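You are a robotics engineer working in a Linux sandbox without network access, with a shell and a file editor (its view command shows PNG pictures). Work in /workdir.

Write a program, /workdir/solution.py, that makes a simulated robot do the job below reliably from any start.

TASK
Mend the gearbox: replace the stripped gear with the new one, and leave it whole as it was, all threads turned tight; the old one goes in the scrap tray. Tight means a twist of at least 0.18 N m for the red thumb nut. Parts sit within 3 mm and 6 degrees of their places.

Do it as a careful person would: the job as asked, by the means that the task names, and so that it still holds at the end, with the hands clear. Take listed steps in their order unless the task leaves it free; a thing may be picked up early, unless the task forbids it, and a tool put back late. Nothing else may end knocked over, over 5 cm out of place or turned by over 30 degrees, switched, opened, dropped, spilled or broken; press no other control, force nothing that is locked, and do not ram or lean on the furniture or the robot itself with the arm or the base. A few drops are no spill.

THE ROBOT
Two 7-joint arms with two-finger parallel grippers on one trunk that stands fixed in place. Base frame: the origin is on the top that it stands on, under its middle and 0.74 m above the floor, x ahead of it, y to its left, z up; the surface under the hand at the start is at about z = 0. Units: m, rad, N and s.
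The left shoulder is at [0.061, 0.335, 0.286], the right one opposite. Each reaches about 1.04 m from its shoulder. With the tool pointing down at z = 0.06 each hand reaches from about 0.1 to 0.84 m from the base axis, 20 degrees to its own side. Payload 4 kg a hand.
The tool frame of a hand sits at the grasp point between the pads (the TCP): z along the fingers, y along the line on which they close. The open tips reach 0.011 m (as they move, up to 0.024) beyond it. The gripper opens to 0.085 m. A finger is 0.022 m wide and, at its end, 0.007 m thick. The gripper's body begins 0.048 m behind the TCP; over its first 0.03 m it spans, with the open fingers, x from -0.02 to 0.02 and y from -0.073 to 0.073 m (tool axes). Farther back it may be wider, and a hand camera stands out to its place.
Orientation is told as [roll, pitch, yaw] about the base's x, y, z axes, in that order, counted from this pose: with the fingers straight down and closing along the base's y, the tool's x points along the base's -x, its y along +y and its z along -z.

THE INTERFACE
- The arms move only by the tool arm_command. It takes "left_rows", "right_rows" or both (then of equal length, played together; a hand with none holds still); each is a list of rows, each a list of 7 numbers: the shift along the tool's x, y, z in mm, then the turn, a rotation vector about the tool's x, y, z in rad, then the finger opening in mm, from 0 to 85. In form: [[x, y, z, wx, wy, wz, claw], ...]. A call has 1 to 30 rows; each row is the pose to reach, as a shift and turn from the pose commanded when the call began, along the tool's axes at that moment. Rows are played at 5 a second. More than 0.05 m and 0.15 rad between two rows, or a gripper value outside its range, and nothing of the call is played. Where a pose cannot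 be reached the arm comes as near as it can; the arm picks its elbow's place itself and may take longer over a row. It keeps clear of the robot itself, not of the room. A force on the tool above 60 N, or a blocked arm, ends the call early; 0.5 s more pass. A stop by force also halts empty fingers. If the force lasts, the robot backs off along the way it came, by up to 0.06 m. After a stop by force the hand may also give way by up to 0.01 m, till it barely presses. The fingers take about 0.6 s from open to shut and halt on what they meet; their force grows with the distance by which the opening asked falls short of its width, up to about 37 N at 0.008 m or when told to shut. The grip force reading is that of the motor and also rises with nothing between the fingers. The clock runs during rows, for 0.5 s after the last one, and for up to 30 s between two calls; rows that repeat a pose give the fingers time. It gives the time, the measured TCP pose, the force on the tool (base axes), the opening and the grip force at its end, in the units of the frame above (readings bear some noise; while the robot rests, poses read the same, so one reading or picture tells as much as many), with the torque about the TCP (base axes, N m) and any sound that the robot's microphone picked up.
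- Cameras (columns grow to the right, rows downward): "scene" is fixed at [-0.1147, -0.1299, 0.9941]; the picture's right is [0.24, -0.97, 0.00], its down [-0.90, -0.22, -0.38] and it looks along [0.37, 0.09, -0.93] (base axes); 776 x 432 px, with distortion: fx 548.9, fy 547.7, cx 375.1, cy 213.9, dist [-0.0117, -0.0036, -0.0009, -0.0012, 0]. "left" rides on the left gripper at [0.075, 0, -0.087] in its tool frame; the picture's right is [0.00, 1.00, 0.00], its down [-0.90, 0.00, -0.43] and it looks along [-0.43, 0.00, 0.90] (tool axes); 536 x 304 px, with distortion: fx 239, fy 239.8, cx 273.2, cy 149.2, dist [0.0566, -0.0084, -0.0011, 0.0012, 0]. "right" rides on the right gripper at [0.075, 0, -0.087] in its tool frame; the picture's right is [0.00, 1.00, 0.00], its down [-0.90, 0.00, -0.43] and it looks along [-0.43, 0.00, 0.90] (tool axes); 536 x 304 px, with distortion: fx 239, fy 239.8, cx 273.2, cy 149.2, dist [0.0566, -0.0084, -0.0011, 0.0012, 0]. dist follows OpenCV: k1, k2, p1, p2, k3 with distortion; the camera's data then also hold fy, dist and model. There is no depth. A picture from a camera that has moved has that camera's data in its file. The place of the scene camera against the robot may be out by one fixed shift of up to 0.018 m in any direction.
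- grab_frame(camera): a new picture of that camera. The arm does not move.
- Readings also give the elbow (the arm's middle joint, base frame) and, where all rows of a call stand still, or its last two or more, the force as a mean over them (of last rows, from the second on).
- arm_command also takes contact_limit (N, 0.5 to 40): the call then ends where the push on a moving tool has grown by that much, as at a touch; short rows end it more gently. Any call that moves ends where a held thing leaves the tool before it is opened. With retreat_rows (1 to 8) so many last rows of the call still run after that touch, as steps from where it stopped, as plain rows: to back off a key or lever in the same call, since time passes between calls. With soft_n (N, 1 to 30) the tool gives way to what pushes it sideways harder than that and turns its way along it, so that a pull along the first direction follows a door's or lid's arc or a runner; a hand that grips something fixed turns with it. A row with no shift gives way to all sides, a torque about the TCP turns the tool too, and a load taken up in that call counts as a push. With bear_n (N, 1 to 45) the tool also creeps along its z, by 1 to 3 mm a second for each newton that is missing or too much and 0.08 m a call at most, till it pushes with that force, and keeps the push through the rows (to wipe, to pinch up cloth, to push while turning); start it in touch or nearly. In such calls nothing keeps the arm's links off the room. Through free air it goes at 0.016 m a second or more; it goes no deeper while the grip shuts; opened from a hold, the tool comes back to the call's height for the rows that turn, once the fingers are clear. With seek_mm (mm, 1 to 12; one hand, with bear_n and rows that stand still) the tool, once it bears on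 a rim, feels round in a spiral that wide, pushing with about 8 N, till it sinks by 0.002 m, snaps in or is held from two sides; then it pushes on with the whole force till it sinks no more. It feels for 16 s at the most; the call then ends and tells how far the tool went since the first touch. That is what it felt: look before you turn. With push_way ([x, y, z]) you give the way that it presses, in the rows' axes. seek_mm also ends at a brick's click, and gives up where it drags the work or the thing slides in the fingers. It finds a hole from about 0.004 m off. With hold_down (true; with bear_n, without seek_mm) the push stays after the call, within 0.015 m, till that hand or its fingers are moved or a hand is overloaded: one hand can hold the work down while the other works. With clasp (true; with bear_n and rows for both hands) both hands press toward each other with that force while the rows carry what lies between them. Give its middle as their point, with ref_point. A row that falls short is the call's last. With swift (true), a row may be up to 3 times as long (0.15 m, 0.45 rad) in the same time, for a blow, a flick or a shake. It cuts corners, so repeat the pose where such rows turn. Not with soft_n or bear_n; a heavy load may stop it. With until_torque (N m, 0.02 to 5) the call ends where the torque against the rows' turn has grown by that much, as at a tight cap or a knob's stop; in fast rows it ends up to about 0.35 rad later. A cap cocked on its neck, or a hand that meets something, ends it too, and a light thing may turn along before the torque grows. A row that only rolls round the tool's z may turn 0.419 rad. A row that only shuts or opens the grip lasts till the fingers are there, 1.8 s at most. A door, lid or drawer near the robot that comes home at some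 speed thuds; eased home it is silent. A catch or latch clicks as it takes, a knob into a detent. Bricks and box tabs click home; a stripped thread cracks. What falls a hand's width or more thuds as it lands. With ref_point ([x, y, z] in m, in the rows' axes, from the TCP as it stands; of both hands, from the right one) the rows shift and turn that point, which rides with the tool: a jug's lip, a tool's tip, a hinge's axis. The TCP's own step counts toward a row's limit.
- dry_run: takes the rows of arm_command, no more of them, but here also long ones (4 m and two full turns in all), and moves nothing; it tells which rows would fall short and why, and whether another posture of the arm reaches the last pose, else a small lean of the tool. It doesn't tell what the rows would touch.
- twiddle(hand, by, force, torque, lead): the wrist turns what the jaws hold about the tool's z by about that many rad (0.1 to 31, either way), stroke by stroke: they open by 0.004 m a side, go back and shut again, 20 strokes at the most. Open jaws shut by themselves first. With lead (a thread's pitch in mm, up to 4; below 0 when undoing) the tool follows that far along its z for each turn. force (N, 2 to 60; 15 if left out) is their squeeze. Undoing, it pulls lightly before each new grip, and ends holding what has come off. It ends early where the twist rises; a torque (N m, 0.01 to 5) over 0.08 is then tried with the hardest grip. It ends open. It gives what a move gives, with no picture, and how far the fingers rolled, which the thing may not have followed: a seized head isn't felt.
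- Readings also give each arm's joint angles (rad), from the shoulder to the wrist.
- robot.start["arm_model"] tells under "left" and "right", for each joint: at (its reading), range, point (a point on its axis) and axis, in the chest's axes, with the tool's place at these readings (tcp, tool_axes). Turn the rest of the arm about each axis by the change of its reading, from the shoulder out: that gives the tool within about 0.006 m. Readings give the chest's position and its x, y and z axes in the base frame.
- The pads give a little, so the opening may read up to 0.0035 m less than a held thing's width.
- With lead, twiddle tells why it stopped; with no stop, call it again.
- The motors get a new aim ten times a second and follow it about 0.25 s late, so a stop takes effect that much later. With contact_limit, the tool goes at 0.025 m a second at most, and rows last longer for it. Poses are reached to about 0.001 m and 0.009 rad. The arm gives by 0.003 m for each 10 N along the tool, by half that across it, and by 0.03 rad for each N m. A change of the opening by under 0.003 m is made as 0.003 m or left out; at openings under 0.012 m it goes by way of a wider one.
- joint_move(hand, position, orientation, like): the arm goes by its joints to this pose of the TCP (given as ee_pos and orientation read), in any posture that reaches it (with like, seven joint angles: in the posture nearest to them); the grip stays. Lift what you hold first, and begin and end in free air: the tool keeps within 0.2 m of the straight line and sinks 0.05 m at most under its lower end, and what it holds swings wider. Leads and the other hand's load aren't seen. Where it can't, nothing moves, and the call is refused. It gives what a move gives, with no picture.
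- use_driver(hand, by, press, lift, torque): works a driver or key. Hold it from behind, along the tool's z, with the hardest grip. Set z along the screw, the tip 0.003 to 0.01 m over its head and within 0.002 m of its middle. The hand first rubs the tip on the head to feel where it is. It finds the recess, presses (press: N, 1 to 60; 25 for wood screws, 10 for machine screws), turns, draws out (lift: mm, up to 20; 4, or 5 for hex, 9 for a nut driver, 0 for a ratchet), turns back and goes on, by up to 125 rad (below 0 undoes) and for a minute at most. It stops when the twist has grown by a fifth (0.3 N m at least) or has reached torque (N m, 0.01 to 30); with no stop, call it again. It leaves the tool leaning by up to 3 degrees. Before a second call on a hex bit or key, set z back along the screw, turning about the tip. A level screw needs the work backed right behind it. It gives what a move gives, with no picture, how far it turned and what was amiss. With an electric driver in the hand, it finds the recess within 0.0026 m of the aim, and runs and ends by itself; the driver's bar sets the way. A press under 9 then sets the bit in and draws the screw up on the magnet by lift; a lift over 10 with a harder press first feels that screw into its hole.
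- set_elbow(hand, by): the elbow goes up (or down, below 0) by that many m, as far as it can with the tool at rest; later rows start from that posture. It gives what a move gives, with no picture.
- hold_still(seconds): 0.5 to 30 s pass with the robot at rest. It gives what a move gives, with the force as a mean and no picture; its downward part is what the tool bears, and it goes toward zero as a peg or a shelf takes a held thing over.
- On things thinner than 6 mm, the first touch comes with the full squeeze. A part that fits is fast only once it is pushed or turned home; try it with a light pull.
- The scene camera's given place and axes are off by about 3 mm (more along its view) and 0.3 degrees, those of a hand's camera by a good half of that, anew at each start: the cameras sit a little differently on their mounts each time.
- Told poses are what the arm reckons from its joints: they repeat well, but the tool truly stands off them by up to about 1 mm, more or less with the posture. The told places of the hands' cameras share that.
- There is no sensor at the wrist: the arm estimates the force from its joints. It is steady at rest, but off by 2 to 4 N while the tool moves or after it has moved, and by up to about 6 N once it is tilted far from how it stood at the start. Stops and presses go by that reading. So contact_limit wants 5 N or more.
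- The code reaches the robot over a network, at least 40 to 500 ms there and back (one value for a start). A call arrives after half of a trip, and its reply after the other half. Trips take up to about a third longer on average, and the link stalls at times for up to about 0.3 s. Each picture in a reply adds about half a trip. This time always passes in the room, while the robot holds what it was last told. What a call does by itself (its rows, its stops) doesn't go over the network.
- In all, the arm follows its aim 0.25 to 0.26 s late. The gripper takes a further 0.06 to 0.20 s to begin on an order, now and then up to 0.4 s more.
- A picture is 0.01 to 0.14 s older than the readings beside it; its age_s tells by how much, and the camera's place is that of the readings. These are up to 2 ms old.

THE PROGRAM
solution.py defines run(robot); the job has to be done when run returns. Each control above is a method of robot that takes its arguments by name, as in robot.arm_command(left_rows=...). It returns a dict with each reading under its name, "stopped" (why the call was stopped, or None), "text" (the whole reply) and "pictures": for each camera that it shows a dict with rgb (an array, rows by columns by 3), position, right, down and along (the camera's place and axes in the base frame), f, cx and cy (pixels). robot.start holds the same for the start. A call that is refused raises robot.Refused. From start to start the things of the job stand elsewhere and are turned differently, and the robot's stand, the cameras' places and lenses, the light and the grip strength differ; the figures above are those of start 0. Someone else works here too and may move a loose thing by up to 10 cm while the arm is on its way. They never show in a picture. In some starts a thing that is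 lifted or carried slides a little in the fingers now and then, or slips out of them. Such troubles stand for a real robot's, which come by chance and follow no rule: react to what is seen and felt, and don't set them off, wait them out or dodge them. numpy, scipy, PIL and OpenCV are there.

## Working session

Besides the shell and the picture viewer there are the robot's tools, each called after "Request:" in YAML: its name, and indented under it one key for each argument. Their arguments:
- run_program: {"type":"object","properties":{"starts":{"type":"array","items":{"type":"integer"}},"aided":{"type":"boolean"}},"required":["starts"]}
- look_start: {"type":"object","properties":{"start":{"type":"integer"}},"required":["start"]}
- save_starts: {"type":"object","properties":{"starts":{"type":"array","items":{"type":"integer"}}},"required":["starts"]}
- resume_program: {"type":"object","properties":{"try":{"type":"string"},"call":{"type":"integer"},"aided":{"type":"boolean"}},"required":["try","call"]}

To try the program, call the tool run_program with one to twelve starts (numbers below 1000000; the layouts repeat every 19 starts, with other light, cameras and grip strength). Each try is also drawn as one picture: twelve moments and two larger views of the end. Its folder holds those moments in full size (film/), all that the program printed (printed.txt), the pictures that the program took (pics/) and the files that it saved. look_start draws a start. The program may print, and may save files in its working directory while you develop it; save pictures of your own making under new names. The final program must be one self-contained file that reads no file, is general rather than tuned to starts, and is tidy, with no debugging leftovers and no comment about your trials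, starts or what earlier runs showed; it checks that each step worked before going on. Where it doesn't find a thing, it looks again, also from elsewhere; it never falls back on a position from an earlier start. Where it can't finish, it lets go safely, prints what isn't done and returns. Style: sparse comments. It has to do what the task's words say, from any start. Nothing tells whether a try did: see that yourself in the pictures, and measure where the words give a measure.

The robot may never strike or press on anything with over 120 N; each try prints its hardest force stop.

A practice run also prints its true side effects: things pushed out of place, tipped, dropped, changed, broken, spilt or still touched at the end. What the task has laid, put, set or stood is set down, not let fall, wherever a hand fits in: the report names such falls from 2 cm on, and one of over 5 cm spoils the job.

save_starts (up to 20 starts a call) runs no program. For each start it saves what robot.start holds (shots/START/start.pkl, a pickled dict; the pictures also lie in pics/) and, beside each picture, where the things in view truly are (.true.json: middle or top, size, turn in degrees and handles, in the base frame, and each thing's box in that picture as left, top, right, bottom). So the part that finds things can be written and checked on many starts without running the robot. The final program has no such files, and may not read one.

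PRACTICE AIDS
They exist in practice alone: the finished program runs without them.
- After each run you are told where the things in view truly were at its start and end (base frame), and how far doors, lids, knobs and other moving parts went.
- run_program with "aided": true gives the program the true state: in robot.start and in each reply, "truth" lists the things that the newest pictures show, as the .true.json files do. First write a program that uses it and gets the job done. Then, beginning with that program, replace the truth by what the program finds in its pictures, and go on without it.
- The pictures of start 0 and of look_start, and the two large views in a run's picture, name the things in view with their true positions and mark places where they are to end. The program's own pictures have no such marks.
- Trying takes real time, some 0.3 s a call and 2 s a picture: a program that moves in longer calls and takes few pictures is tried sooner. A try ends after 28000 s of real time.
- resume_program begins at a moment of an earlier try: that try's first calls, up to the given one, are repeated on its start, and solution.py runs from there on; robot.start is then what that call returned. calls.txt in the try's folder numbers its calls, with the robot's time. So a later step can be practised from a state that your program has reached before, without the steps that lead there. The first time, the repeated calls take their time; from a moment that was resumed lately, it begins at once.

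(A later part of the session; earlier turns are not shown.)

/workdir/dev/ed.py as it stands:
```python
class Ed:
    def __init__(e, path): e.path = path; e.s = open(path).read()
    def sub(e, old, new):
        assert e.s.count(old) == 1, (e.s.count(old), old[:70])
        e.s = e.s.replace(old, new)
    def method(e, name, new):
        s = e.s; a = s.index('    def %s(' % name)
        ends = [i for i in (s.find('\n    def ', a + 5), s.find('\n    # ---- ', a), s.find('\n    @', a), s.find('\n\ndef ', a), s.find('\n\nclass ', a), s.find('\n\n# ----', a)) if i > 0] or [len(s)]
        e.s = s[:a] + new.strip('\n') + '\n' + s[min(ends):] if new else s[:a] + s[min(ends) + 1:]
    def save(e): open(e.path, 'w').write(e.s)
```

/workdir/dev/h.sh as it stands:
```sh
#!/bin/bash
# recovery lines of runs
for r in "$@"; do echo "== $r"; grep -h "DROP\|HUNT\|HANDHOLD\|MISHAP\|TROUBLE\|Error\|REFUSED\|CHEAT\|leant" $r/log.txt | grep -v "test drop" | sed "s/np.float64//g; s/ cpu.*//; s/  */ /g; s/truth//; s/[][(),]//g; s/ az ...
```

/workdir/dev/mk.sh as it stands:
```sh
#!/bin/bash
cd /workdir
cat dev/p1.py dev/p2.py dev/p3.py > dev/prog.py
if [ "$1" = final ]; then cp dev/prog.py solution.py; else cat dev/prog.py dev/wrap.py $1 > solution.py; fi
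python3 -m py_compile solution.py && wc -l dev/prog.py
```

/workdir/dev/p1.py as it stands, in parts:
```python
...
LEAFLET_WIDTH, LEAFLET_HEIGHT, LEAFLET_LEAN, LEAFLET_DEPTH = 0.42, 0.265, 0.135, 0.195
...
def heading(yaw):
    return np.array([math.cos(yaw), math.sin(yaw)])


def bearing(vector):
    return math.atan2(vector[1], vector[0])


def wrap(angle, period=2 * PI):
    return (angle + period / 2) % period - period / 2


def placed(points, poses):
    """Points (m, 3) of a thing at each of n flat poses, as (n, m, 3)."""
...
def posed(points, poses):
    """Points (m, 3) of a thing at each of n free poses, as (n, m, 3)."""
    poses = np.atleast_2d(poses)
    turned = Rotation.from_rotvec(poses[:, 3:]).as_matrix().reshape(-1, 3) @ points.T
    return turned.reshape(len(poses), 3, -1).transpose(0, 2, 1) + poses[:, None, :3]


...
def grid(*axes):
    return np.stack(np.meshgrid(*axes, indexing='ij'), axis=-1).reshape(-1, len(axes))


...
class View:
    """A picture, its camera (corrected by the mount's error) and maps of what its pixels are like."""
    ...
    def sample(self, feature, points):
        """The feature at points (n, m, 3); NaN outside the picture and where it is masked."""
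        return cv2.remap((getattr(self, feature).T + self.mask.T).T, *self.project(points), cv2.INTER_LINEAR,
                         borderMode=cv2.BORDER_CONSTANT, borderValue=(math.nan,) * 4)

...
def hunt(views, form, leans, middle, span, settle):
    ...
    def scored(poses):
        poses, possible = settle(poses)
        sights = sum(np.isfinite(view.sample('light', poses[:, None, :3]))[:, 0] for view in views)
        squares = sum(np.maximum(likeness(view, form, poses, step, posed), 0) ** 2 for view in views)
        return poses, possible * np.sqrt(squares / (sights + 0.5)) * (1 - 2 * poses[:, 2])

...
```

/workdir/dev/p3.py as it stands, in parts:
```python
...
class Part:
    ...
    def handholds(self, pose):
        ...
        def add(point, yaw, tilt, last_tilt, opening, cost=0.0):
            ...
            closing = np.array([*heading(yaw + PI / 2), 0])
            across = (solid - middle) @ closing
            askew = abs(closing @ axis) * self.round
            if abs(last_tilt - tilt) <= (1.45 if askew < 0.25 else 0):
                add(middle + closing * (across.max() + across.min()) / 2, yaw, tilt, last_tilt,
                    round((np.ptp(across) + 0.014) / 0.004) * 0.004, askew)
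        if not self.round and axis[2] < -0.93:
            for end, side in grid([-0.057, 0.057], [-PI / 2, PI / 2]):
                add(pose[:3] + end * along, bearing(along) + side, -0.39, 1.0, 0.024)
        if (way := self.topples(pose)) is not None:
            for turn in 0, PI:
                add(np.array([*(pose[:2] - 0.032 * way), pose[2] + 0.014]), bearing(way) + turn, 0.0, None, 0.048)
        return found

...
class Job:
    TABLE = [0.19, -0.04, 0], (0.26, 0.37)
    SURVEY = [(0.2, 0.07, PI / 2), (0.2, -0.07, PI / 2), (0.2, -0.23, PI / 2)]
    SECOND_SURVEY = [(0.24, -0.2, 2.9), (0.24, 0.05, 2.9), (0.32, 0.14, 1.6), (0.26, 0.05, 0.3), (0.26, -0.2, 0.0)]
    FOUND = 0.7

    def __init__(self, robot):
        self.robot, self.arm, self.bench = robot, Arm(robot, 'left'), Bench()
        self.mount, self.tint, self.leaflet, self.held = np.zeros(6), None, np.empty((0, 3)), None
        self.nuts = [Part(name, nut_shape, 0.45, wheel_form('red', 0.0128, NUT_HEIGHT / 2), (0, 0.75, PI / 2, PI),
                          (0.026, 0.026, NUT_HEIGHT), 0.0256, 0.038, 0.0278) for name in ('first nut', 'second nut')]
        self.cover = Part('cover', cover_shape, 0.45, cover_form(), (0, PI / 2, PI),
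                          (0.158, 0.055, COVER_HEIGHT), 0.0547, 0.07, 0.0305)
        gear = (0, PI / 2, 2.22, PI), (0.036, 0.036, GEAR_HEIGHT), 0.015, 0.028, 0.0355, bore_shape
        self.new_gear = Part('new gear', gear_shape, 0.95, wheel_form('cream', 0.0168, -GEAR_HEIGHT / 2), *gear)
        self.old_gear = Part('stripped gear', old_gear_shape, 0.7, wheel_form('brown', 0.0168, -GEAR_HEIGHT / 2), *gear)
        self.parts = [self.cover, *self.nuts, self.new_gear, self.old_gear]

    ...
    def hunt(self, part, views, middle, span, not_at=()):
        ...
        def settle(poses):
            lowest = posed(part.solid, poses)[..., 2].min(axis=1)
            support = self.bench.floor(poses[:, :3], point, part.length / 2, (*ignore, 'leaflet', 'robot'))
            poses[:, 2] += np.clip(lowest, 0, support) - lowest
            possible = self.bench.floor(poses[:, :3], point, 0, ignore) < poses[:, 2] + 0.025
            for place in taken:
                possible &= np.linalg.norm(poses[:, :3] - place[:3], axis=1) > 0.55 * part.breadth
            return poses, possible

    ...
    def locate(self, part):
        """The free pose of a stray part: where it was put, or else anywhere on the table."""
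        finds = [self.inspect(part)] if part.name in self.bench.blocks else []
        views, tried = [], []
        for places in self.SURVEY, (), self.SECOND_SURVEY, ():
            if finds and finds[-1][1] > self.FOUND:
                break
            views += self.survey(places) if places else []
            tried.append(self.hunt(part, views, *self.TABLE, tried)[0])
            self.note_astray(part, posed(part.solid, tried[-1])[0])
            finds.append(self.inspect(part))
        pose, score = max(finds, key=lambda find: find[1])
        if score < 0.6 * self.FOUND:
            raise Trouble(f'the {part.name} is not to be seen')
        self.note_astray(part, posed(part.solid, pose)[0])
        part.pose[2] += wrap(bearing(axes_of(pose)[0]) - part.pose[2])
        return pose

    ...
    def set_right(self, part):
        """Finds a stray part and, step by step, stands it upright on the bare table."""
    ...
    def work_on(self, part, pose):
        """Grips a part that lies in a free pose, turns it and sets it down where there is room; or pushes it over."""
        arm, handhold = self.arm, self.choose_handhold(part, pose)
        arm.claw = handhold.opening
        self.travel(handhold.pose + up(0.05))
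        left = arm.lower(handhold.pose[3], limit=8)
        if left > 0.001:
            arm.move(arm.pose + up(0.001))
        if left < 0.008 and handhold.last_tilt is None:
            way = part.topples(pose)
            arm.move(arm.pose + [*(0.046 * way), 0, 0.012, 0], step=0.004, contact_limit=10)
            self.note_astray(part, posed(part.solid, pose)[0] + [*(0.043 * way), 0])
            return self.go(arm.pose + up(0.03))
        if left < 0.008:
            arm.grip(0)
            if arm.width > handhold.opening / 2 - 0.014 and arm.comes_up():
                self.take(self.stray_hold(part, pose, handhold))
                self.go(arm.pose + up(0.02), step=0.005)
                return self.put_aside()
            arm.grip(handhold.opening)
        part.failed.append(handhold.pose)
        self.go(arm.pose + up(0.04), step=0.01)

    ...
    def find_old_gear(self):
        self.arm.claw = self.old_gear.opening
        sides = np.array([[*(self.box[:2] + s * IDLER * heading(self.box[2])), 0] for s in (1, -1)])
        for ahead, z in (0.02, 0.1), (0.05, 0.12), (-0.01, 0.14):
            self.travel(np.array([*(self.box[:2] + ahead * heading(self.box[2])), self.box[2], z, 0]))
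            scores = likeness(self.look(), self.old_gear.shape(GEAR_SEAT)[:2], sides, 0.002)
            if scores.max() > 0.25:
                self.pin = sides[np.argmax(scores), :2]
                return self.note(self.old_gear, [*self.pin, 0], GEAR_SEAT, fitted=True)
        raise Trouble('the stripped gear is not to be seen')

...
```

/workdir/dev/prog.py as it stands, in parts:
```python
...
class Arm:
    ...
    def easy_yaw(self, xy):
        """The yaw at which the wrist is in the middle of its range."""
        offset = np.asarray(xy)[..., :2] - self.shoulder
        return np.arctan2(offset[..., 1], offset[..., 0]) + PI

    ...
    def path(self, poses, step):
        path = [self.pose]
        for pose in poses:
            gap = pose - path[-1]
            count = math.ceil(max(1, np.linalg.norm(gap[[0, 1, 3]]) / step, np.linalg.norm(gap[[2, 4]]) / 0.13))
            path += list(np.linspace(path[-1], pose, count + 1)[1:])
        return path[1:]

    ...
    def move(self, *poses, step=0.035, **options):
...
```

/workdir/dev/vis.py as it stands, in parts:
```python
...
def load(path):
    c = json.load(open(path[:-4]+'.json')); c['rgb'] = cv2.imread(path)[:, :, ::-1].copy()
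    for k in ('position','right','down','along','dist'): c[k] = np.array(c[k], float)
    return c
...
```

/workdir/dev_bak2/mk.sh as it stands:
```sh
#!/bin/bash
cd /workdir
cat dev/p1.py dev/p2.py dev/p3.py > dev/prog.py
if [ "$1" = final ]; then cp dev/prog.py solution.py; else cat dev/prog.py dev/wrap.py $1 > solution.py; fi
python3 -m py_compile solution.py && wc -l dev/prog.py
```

```bash
cd /workdir; N=40 dev/h.sh runs/033_start7 runs/033_start9; grep -v "fit \|travel" runs/033_start2/log.txt | sed "s/np.float64//g; s/  */ /g; s/('red thu[^)]*)//g; s/('new gea[^)]*)//g; s/('strippe[^)]*)//g" | awk -F'[][ ]' '$2>=307 && $2<=368' | cut -c1-200 | head -30; python3 dev/t12.py '033_start2/hunt0[1-8]' '033_start2/hunt1[01]' > /dev/null
```

```text
== runs/033_start7
179 DROP cover  0.156 -0.109 1.977 0.107 0. 
186 HUNT wide cover  0.151 -0.128 0.036 lean 19 score 0.57  0.153 -0.127 0.034 -60.0 20 err -1.6 -1.2 2.6
196 HUNT near cover  0.152 -0.127 0.035 lean 21 score 0.77  0.153 -0.127 0.034 -60.0 20 err -0.8 -0.1 1.3
197 HANDHOLD cover  0.149 -0.122 2.096 0.054 0.3  open 0.068 last 0.65 cost 0.16 failed 0
209 DROP cover  0.148 -0.121 2.094 0.093 0.3 
216 HUNT wide cover  0.157 -0.128 0.039 lean 21 score 0.56  0.158 -0.127 0.034 -59.0 20 err -0.8 -1.6 5.1
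225 HUNT near cover  0.157 -0.127 0.036  lean 21 score 0.76  0.158 -0.127 0.034 -59.0 20 err -0.5 -0.3 2. 
226 HANDHOLD cover  0.161 -0.133 2.109 0.054 -0.39  open 0.072 last 0.0 cost 0.17 failed 0
253 HUNT near cover  0.203 -0.204 0.017  lean 3 score 0.88  0.205 -0.204 0.016 -105.0 0 err -1.4 -0.5 1. 
262 DROP cover  0.204 -0.204 1.308 0.084 0. 
269 HUNT wide cover  0.209 -0.206 0.035 lean 175 score 0.89  0.209 -0.207 0.016 -103.0 0 err  0.5 0.6 19.6
278 HUNT near cover  0.208 -0.206 0.016 lean 2 score 0.84  0.209 -0.207 0.016 -103.0 0 err -0.6 0.2 0.4
289 DROP cover  0.193 -0.169 1.391 0.094 0. 
296 HUNT wide cover  0.182 -0.167 0.021  lean 12 score 0.66  0.183 -0.168 0.018 -135.0 6 err -0.4 0.7 3. 
305 HUNT near cover  0.183 -0.169 0.018 lean 1 score 0.84  0.183 -0.168 0.018 -135.0 6 err  0.6 -1. 0.8
306 HANDHOLD cover  0.183 -0.169 0.783 0.037 0.  open 0.068 last 0.0 cost 0.03 failed 0
329 HUNT near cover  0.206 -0.206 0.016 lean 1 score 0.89  0.207 -0.206 0.016 -105.0 0 err -0.9 -0.3 0.3
339 DROP cover  0.19 -0.165 1.375 0.098 0. 
346 HUNT wide cover  0.190 -0.163 0.025 lean 14 score 0.64  0.192 -0.162 0.018 -129.0 6 err -1.6 -1.1 7.5
355 HUNT near cover  0.192 -0.162 0.019 lean 2 score 0.78  0.192 -0.162 0.018 -129.0 6 err  0.5 -0.1 1.5
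356 HANDHOLD cover  0.192 -0.162 0.885 0.038 0.  open 0.072 last 0.0 cost 0.05 failed 0
379 HUNT near cover  0.207 -0.207 0.016 lean 1 score 0.87  0.208 -0.207 0.016 -105.0 0 err -0.5 -0.4 0.5
== runs/033_start9
187 DROP cover  0.204 -0.205 1.306 0.045 0. 
194 HUNT wide cover  0.203 -0.201 0.031  lean 168 score 1.00  0.204 -0.2 0.016 -108.0 0 err -0.8 -1.7 15. 
204 HUNT near cover  0.203 -0.2 0.017 lean 4 score 0.93  0.204 -0.2 0.016 -108.0 0 err -0.9 0. 1.3
215 DROP cover  0.182 -0.147 1.365 0.107 0. 
222 HUNT wide cover  0.180 -0.172 0.044 lean 77 score 0.66  0.179 -0.17 0.03 -131.0 79 err  1.6 -2.9 14.8
231 HUNT near cover  0.179 -0.170 0.031 lean 79 score 0.79  0.179 -0.17 0.03 -131.0 79 err  0.3 -0.4 1.7
232 HANDHOLD cover  0.179 -0.170 0.866 0.060 0.  open 0.056 last 0.0 cost 1.43 failed 0
243 DROP cover  0.185 -0.197 1.499 0.112 0. 
250 HUNT wide cover  0.224 -0.185 0.023 lean 9 score 0.86  0.226 -0.183 0.016 -127.0 0 err -1.8 -2.1 7.8
259 HUNT near cover  0.226 -0.182 0.017 lean 3 score 0.78  0.226 -0.183 0.016 -127.0 0 err 0.2 0.4 1.1
260 HANDHOLD cover  0.223 -0.185 0.935 0.035 -0.2  open 0.072 last -0.2 cost 0.12 failed 0
288 HUNT near cover  0.204 -0.189 0.018 lean 6 score 0.88  0.205 -0.189 0.016 -120.0 0 err -0.3 -0.5 2.1
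299 DROP cover  0.169 -0.110 1.334 0.107 0. 
306 HUNT wide cover  0.271 -0.136 0.029 lean 84 score 0.74  0.242 -0.153 0.024 -84.0 174 err 29.8 16.9 5.6
315 HUNT near cover  0.243 -0.153 0.026 lean 175 score 0.71  0.242 -0.153 0.024 -84.0 174 err  1. -0.3 2.5
318 HANDHOLD cover  0.243 -0.153 1.677 0.045 0.  open 0.072 last 0.0 cost 3.22 failed 0
341 HUNT near cover  0.219 -0.191 0.018  lean 178 score 0.80   err None
[307 720] HANDHOLD cover [ 0.2035 0.107 1.1461 0.0344 -0.39 ] open 0.024 last 1.0 cost 1.96 failed 0 cpu 0.7
[315 744] cmd {'contact_limit': 8} [0.2039, 0.1071, 0.035] 1.147 f [0.1, 0.1, 1.6] tz -0.13 w 0.024 
[315 744] lower 0.03442904806428909 -> 0.0005709519357109116 cpu 0.0
[317 747] comes_up -> True cpu 0.0
[317 747] STRAY_HOLD w 0.0027 offset [-0.0163 0.057 -0.0405] then [-0.032 -0.0002 0.005 0.0632 0. ] None
[319 749] free_place cover -> [0.22 0.08 0.5236] cpu 1.4
[327 770] cmd {'contact_limit': 6} [0.263, 0.039, 0.0405] 0.52 f [1.0, -0.6, 1.5] tz 0.2 w 0.0027 stopped in row 21 (left hand): the force on the tool changed by as much as was asked; the commanded po
[327 770] lower 0.04051281778207978 -> -1.2817782079781181e-05 cpu 0.0
[330 774] let_go cover [0.22 0.08 0.5236] 0.0 -> None [, ('gearbox', [0.229, 0.081, 0.031], 130.0, 108), , , ] cpu 0.0
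[330 774] put_down [0.22 0.08 0.5236] 0.0 -> None cpu 1.1
[342 793] HUNT near cover [0.2032 0.0622 0.0198] lean 177 az -82 score 0.81 truth [([0.203, 0.061, 0.018], 132.0, 177)] err [0.2 1.2 1.8] cpu 4.6
[343 793] HANDHOLD cover [ 0.2356 0.0148 0.7252 0.04 -0.39 ] open 0.024 last 1.0 cost 1.92 failed 0 cpu 0.6
[350 816] cmd {'contact_limit': 8} [0.2353, 0.0147, 0.0394] 0.724 f [1.0, -0.7, 0.2] tz -0.1 w 0.024 
[350 816] lower 0.03996020020447762 -> -0.0005602002044776191 cpu 0.0
[352 819] comes_up -> True cpu 0.0
[352 819] STRAY_HOLD w 0.0027 offset [-0.0181 0.0569 -0.0406] then [-0.032 -0.0015 0.0464 0.0629 0. ] None
[354 821] free_place cover -> [0.22 0.08 0.5236] cpu 1.5
[361 840] cmd {'contact_limit': 6} [0.2644, 0.0404, 0.0394] 0.53 f [0.2, -1.0, 0.6] tz 0.05 w 0.0027 stopped in row 22 (left hand): the force on the tool changed by as much as was asked; the commanded
[361 840] lower 0.04056574161653738 -> -0.0011657416165373816 cpu 0.0
[364 843] let_go cover [0.22 0.08 0.5236] 0.0 -> None [, ('gearbox', [0.232, 0.081, 0.031], 131.0, 107), , , ] cpu 0.0
[364 843] put_down [0.22 0.08 0.5236] 0.0 -> None cpu 1.1
```

View /workdir/pics/t.png

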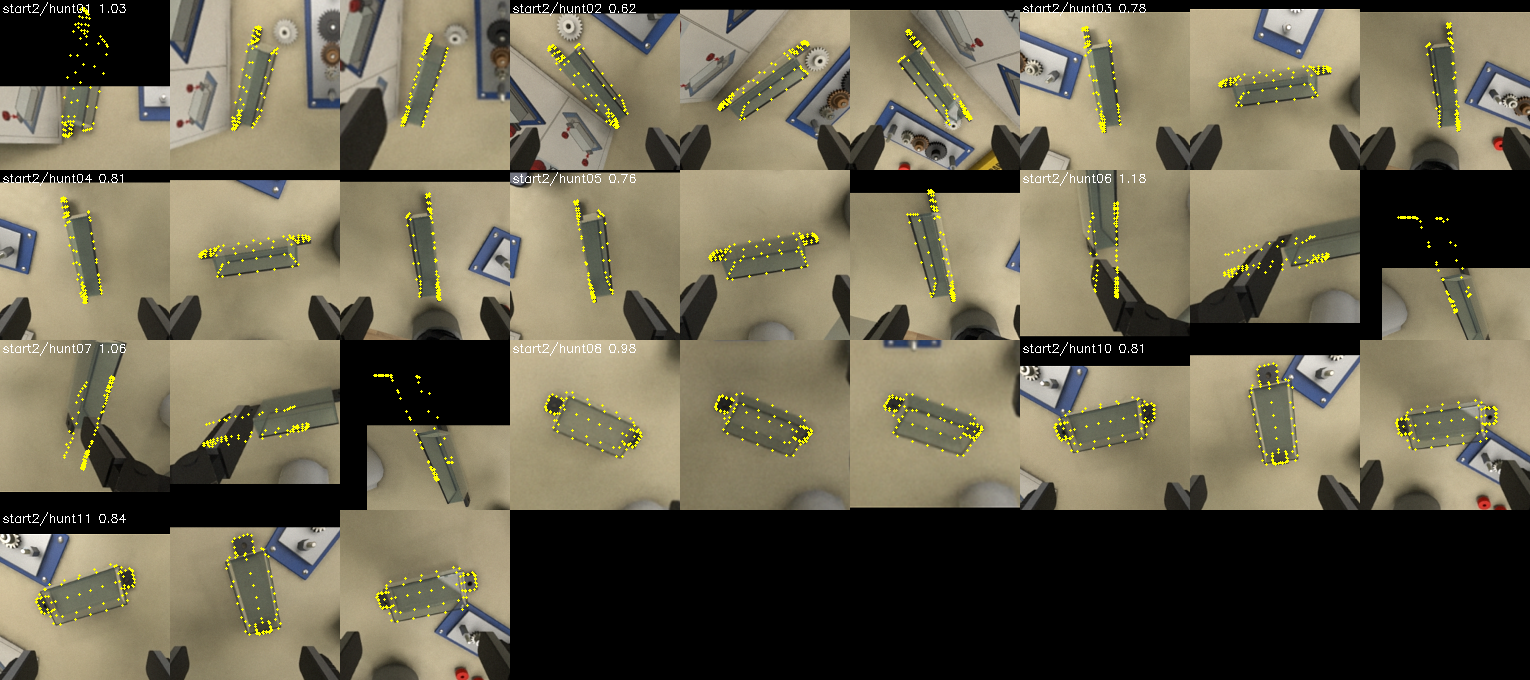

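```bash
cd /workdir; cat > /tmp/e.py <<'E'
import sys; sys.path.insert(0,'dev')
from ed import Ed
e=Ed('dev/p1.py')
e.sub("""        sights = sum(np.isfinite(view.sample('light', poses[:, None, :3]))[:, 0] for view in views)
""","""        sights = sum(np.isfinite(view.sample('light', posed(form[0].points[::5], poses))).mean(axis=1) for view in views)
""")
e.sub("np.sqrt(squares / (sights + 0.5))","np.sqrt(squares / np.maximum(sights + 0.5, 2))")
e.save()
e=Ed('dev/p3.py')
e.sub("> 0.55 * part.breadth","> 0.75 * part.breadth")
e.sub("""                add(pose[:3] + end * along, bearing(along) + side, -0.39, 1.0, 0.024)
""","""                yaw = bearing(along) + side
                for tilt in -0.39, -0.52:
                    add(pose[:3] + end * along + [*(0.006 * heading(yaw)), 0.007], yaw, tilt, 1.0, 0.024)
""")
e.sub("""            arm.move(arm.pose + [*(0.046 * way), 0, 0.012, 0], step=0.004, contact_limit=10)
""","""            arc = [(0.005, 0), (0.012, 0.007), (0.022, 0.012), (0.052, 0.012)]
            arm.move(*[arm.pose + [*(ahead * way), 0, rise, 0] for ahead, rise in arc], step=0.004, contact_limit=10)
""")
e.sub("'cover', cover_shape, 0.45","'cover', cover_shape, 0.45")
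e.sub("old_gear_shape, 0.7,","old_gear_shape, 1.0,")
e.sub("if scores.max() > 0.25:","if scores.max() > 0.5:")
e.sub("FOUND = 0.7","FOUND, DOUBTFUL = 0.65, 0.52")
e.sub("if score < 0.6 * self.FOUND:","if score < self.DOUBTFUL:")
e.save()
E
python3 /tmp/e.py
cat > dev/res.py <<'E'


# ---- development only: goes on from a saved hunt
def _resume(robot, run, k):
    d = _pickle.load(open('/workdir/runs/%s/hunt%02d.pkl' % (run, k), 'rb'))
    j = Job(robot); j.bench.blocks, j.mount, j.tint = d['blocks'], d['mount'], d['tint']
    for p, (n, pose, astray) in zip(j.parts, d['parts']):
        p.pose, p.astray = pose, astray
        if p.name in d['blocks'] and not astray: p.base = d['blocks'][p.name][0][1] - p.height
    def pose_of(c): return np.array([*c.mean(axis=0), bearing(c[3] - c[0])])
    j.box, j.tray = pose_of(d['blocks']['gearbox'][0][0]), pose_of(d['blocks']['tray'][0][0])
    j.studs = np.array([o.mean(axis=0) for o, h in d['blocks']['studs']])
    c = d['blocks']['leaflet'][0][0]; way = (c[3] - c[0]) / np.linalg.norm(c[3] - c[0])
    face = grid(np.linspace(0, 1, 20), np.linspace(-0.5, 0.5, 20))[:, [0, 1, 0]]
    j.leaflet = placed(face * [LEAFLET_LEAN, LEAFLET_WIDTH, LEAFLET_HEIGHT], [*((c[0] + c[1]) / 2 + 0.004 * way), bearing(way)])[0]
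    w = _pickle.load(open('/workdir/runs/%s/hunt01.pkl' % run, 'rb'))
    j.views = [View(p, j.mount, j.tint) for p, m in w['views']]
    a = j.arm; easy = a.easy_yaw(a.at); a.yaw = easy + wrap(bearing(-a.axes[:, 0]) - easy)
    return j, [p for p in j.parts if p.name == d['part']][0]
_ODDS = {}
def _run(robot):
    j, part = _resume(robot, *_FROM)
    try: j.set_right(part); print('stood up', part.pose)
    except Exception as error: print('FAILED', repr(error))
E
echo "_FROM = '033_start2', 9" > /tmp/from.py; dev/mk.sh "dev/res.py /tmp/from.py"; sed -n 300,307p runs/033_start2/calls.txt
```

```text
1463 dev/prog.py
300 709.5 s grab_frame
301 710.2 s dry_run
302 714.6 s arm_command
303 715.0 s grab_frame
304 715.6 s dry_run
305 719.9 s arm_command
306 720.4 s grab_frame
307 726.4 s dry_run
```

Request:
resume_program:
  try: "033_start2"
  call: 305
  aided: true

```text
start 2: the program ran to its end; ended at 1095 s after 162 calls; force stops 0; side effects: none; picture: runs/034_start2/film.png
truly, at the start (base frame, m): steel pinion middle [0.19, -0.057, 0.024], turned -77.0 degrees; drive gear middle [0.19, -0.122, 0.024], turned -84.0 degrees; new gear middle [0.258, -0.114, 0.01], turned -82.0 degrees; gearbox cover middle [0.19, -0.095, 0.028], turned -90.0 degrees; red thumb nut middle [0.19, -0.027, 0.05], turned -90.0 degrees; red thumb nut middle [0.19, -0.163, 0.05], turned -90.0 degrees; stripped gear middle [0.19, -0.084, 0.024], turned -90.0 degrees; scrap tray top [0.205, -0.268, 0.004], turned -3.0 degrees; leaflet middle [0.425, -0.182, 0.133], turned -100.0 degrees; leaflet middle [0.524, -0.705, 0.133], turned -90.0 degrees; red card box left lid wing middle [0.292, -0.608, 0.002], turned to 0.0 degrees (shut 90.0, open 0.0);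 gear pack middle [0.207, -0.49, 0.01], turned 7.0 degrees; red card box lid flap middle [0.362, -0.705, 0.002], turned to 0.0 degrees (shut 90.0, open 0.0); red card box left back ear middle [0.212, -0.598, 0.002], turned to 0.0 degrees (shut 90.0, open 0.0); red card box lid middle [0.29, -0.705, 0.002], turned to -0.0 degrees (shut 90.0, open 0.0); red card box back wall middle [0.213, -0.705, 0.002], turned to -0.0 degrees (shut 90.0, open 0.0)
truly, at the end (base frame, m): steel pinion middle [0.19, -0.057, 0.024], turned -77.0 degrees; drive gear middle [0.19, -0.122, 0.024], turned -84.0 degrees; new gear middle [0.258, -0.114, 0.01], turned -82.0 degrees; gearbox cover middle [0.55, 0.27, 0.028], turned 121.0 degrees; red thumb nut middle [0.099, -0.1, 0.008], turned -109.0 degrees; red thumb nut middle [0.099, -0.145, 0.008], turned -110.0 degrees; stripped gear middle [0.19, -0.084, 0.024], turned -90.0 degrees; scrap tray top [0.205, -0.268, 0.004], turned -3.0 degrees; red card box back wall middle [0.213, -0.705, 0.002], turned to -0.0 degrees (shut 90.0, open 0.0); red card box lid middle [0.29, -0.705, 0.002], turned to -0.0 degrees (shut 90.0, open 0.0); red card box middle [0.13, -0.705, 0.002], turned -90.0 degrees; red card box left back ear middle [0.212, -0.598, 0.002], turned to 0.0 degrees (shut 90.0, open 0.0); red card box right back ear middle [0.212, -0.812, 0.002], turned to 0.0 degrees (shut 90.0, open 0.0); red card box left lid wing middle [0.292, -0.608, 0.002], turned to 0.0 degrees (shut 90.0, open 0.0); red card box right lid wing middle [0.292, -0.802, 0.002], turned to 0.0 degrees (shut 90.0, open 0.0); red card box left side middle [0.13, -0.598, 0.002], turned to 0.0 degrees (shut 90.0, open 0.0)
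truly, parts that move: red card box left lid wing turns from 90 (shut) to 0 (open) degrees: 0 at the start, 0 to 0 on the way, 0 at the end; red card box lid flap turns from 90 (shut) to 0 (open) degrees: 0 at the start, 0 to 0 on the way, 0 at the end; red card box left back ear turns from 90 (shut) to 0 (open) degrees: 0 at the start, 0 to 0 on the way, 0 at the end; red card box lid turns from 90 (shut) to 0 (open) degrees: -0 at the start, -0 to -0 on the way, -0 at the end; red card box back wall turns from 90 (shut) to 0 (open) degrees: -0 at the start, -0 to -0 on the way, -0 at the end; red card box right back ear turns from 90 (shut) to 0 (open) degrees: 0 at the start, 0 to 0 on the way, 0 at the end; red card box right lid wing turns from 90 (shut) to 0 (open) degrees: 0 at the start, 0 to 0 on the way, 0 at the end; red card box left side turns from 90 (shut) to 0 (open) degrees: 0 at the start, 0 to 0 on the way, 0 at the end
FAILED Trouble('the cover cannot be stood upright')
elbow y max 0.39 cpu 48
```

```bash
cd /workdir; ls runs | tail -5; N=80 dev/h.sh runs/034_start2; cat dev/mk.sh; wc -l dev/p*.py
```

```text
033_start2
033_start4
033_start7
033_start9
034_start2
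== runs/034_start2
12 HUNT near cover 0.154 0.137 0.016 lean 178 score 0.93  0.155 0.137 0.016 156.0 180 err -0.4 -0. 0.7
13 HANDHOLD cover  0.205 0.110 1.147 0.040 -0.52  open 0.024 last 1.0 cost 1.86 failed 0
48 HUNT near cover 0.222 0.079 0.028 lean 94 score 0.79  0.221 0.078 0.028 120.0 90 err 1.8 1.4 0.7
50 HANDHOLD cover 0.195 0.063 3.663 0.061 0.  open 0.048 last None cost 0.00 failed 0
64 HUNT near cover 0.264 0.103 0.028 lean 92 score 0.80  0.263 0.103 0.028 120.0 90 err 1.1 0.7 0.2
65 HANDHOLD cover 0.236 0.087 3.662 0.061 0.  open 0.048 last None cost 0.00 failed 0
79 HUNT near cover 0.304 0.126 0.027 lean 91 score 0.76  0.304 0.126 0.028 120.0 90 err  0.8 0.7 -0.1
80 HANDHOLD cover 0.277 0.110 3.662 0.060 0.  open 0.048 last None cost 0.00 failed 0
95 HUNT near cover 0.346 0.150 0.028 lean 92 score 0.73  0.346 0.15 0.028 120.0 90 err 0.4 0.3 0.2
96 HANDHOLD cover 0.318 0.134 3.666 0.061 0.  open 0.048 last None cost 0.00 failed 0
111 HUNT near cover 0.387 0.173 0.028 lean 93 score 0.72  0.386 0.173 0.028 120.0 90 err 1.5 0.7 0.5
112 HANDHOLD cover 0.359 0.157 3.672 0.061 0.  open 0.048 last None cost 0.00 failed 0
127 HUNT near cover 0.428 0.198 0.028 lean 92 score 0.72  0.427 0.198 0.028 120.0 90 err 1.5 0.4 0.2
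128 HANDHOLD cover 0.400 0.182 3.670 0.061 0.  open 0.048 last None cost 0.00 failed 0
142 HUNT near cover 0.469 0.222 0.028 lean 93 score 0.73  0.469 0.222 0.028 120.0 90 err 0.5 0.3 0.2
143 HANDHOLD cover 0.441 0.206 3.671 0.061 0.  open 0.048 last None cost 0.00 failed 0
157 HUNT near cover 0.511 0.245 0.028 lean 93 score 0.88  0.51 0.245 0.028 121.0 90 err 1. 0.4 0.6
158 HANDHOLD cover 0.483 0.229 3.676 0.061 0.  open 0.048 last None cost 0.00 failed 0
#!/bin/bash
cd /workdir
cat dev/p1.py dev/p2.py dev/p3.py > dev/prog.py
if [ "$1" = final ]; then cp dev/prog.py solution.py; else cat dev/prog.py dev/wrap.py $1 > solution.py; fi
python3 -m py_compile solution.py && wc -l dev/prog.py
   397 dev/p1.py
   266 dev/p2.py
   800 dev/p3.py
     9 dev/pic.py
  1463 dev/prog.py
  2935 total
```

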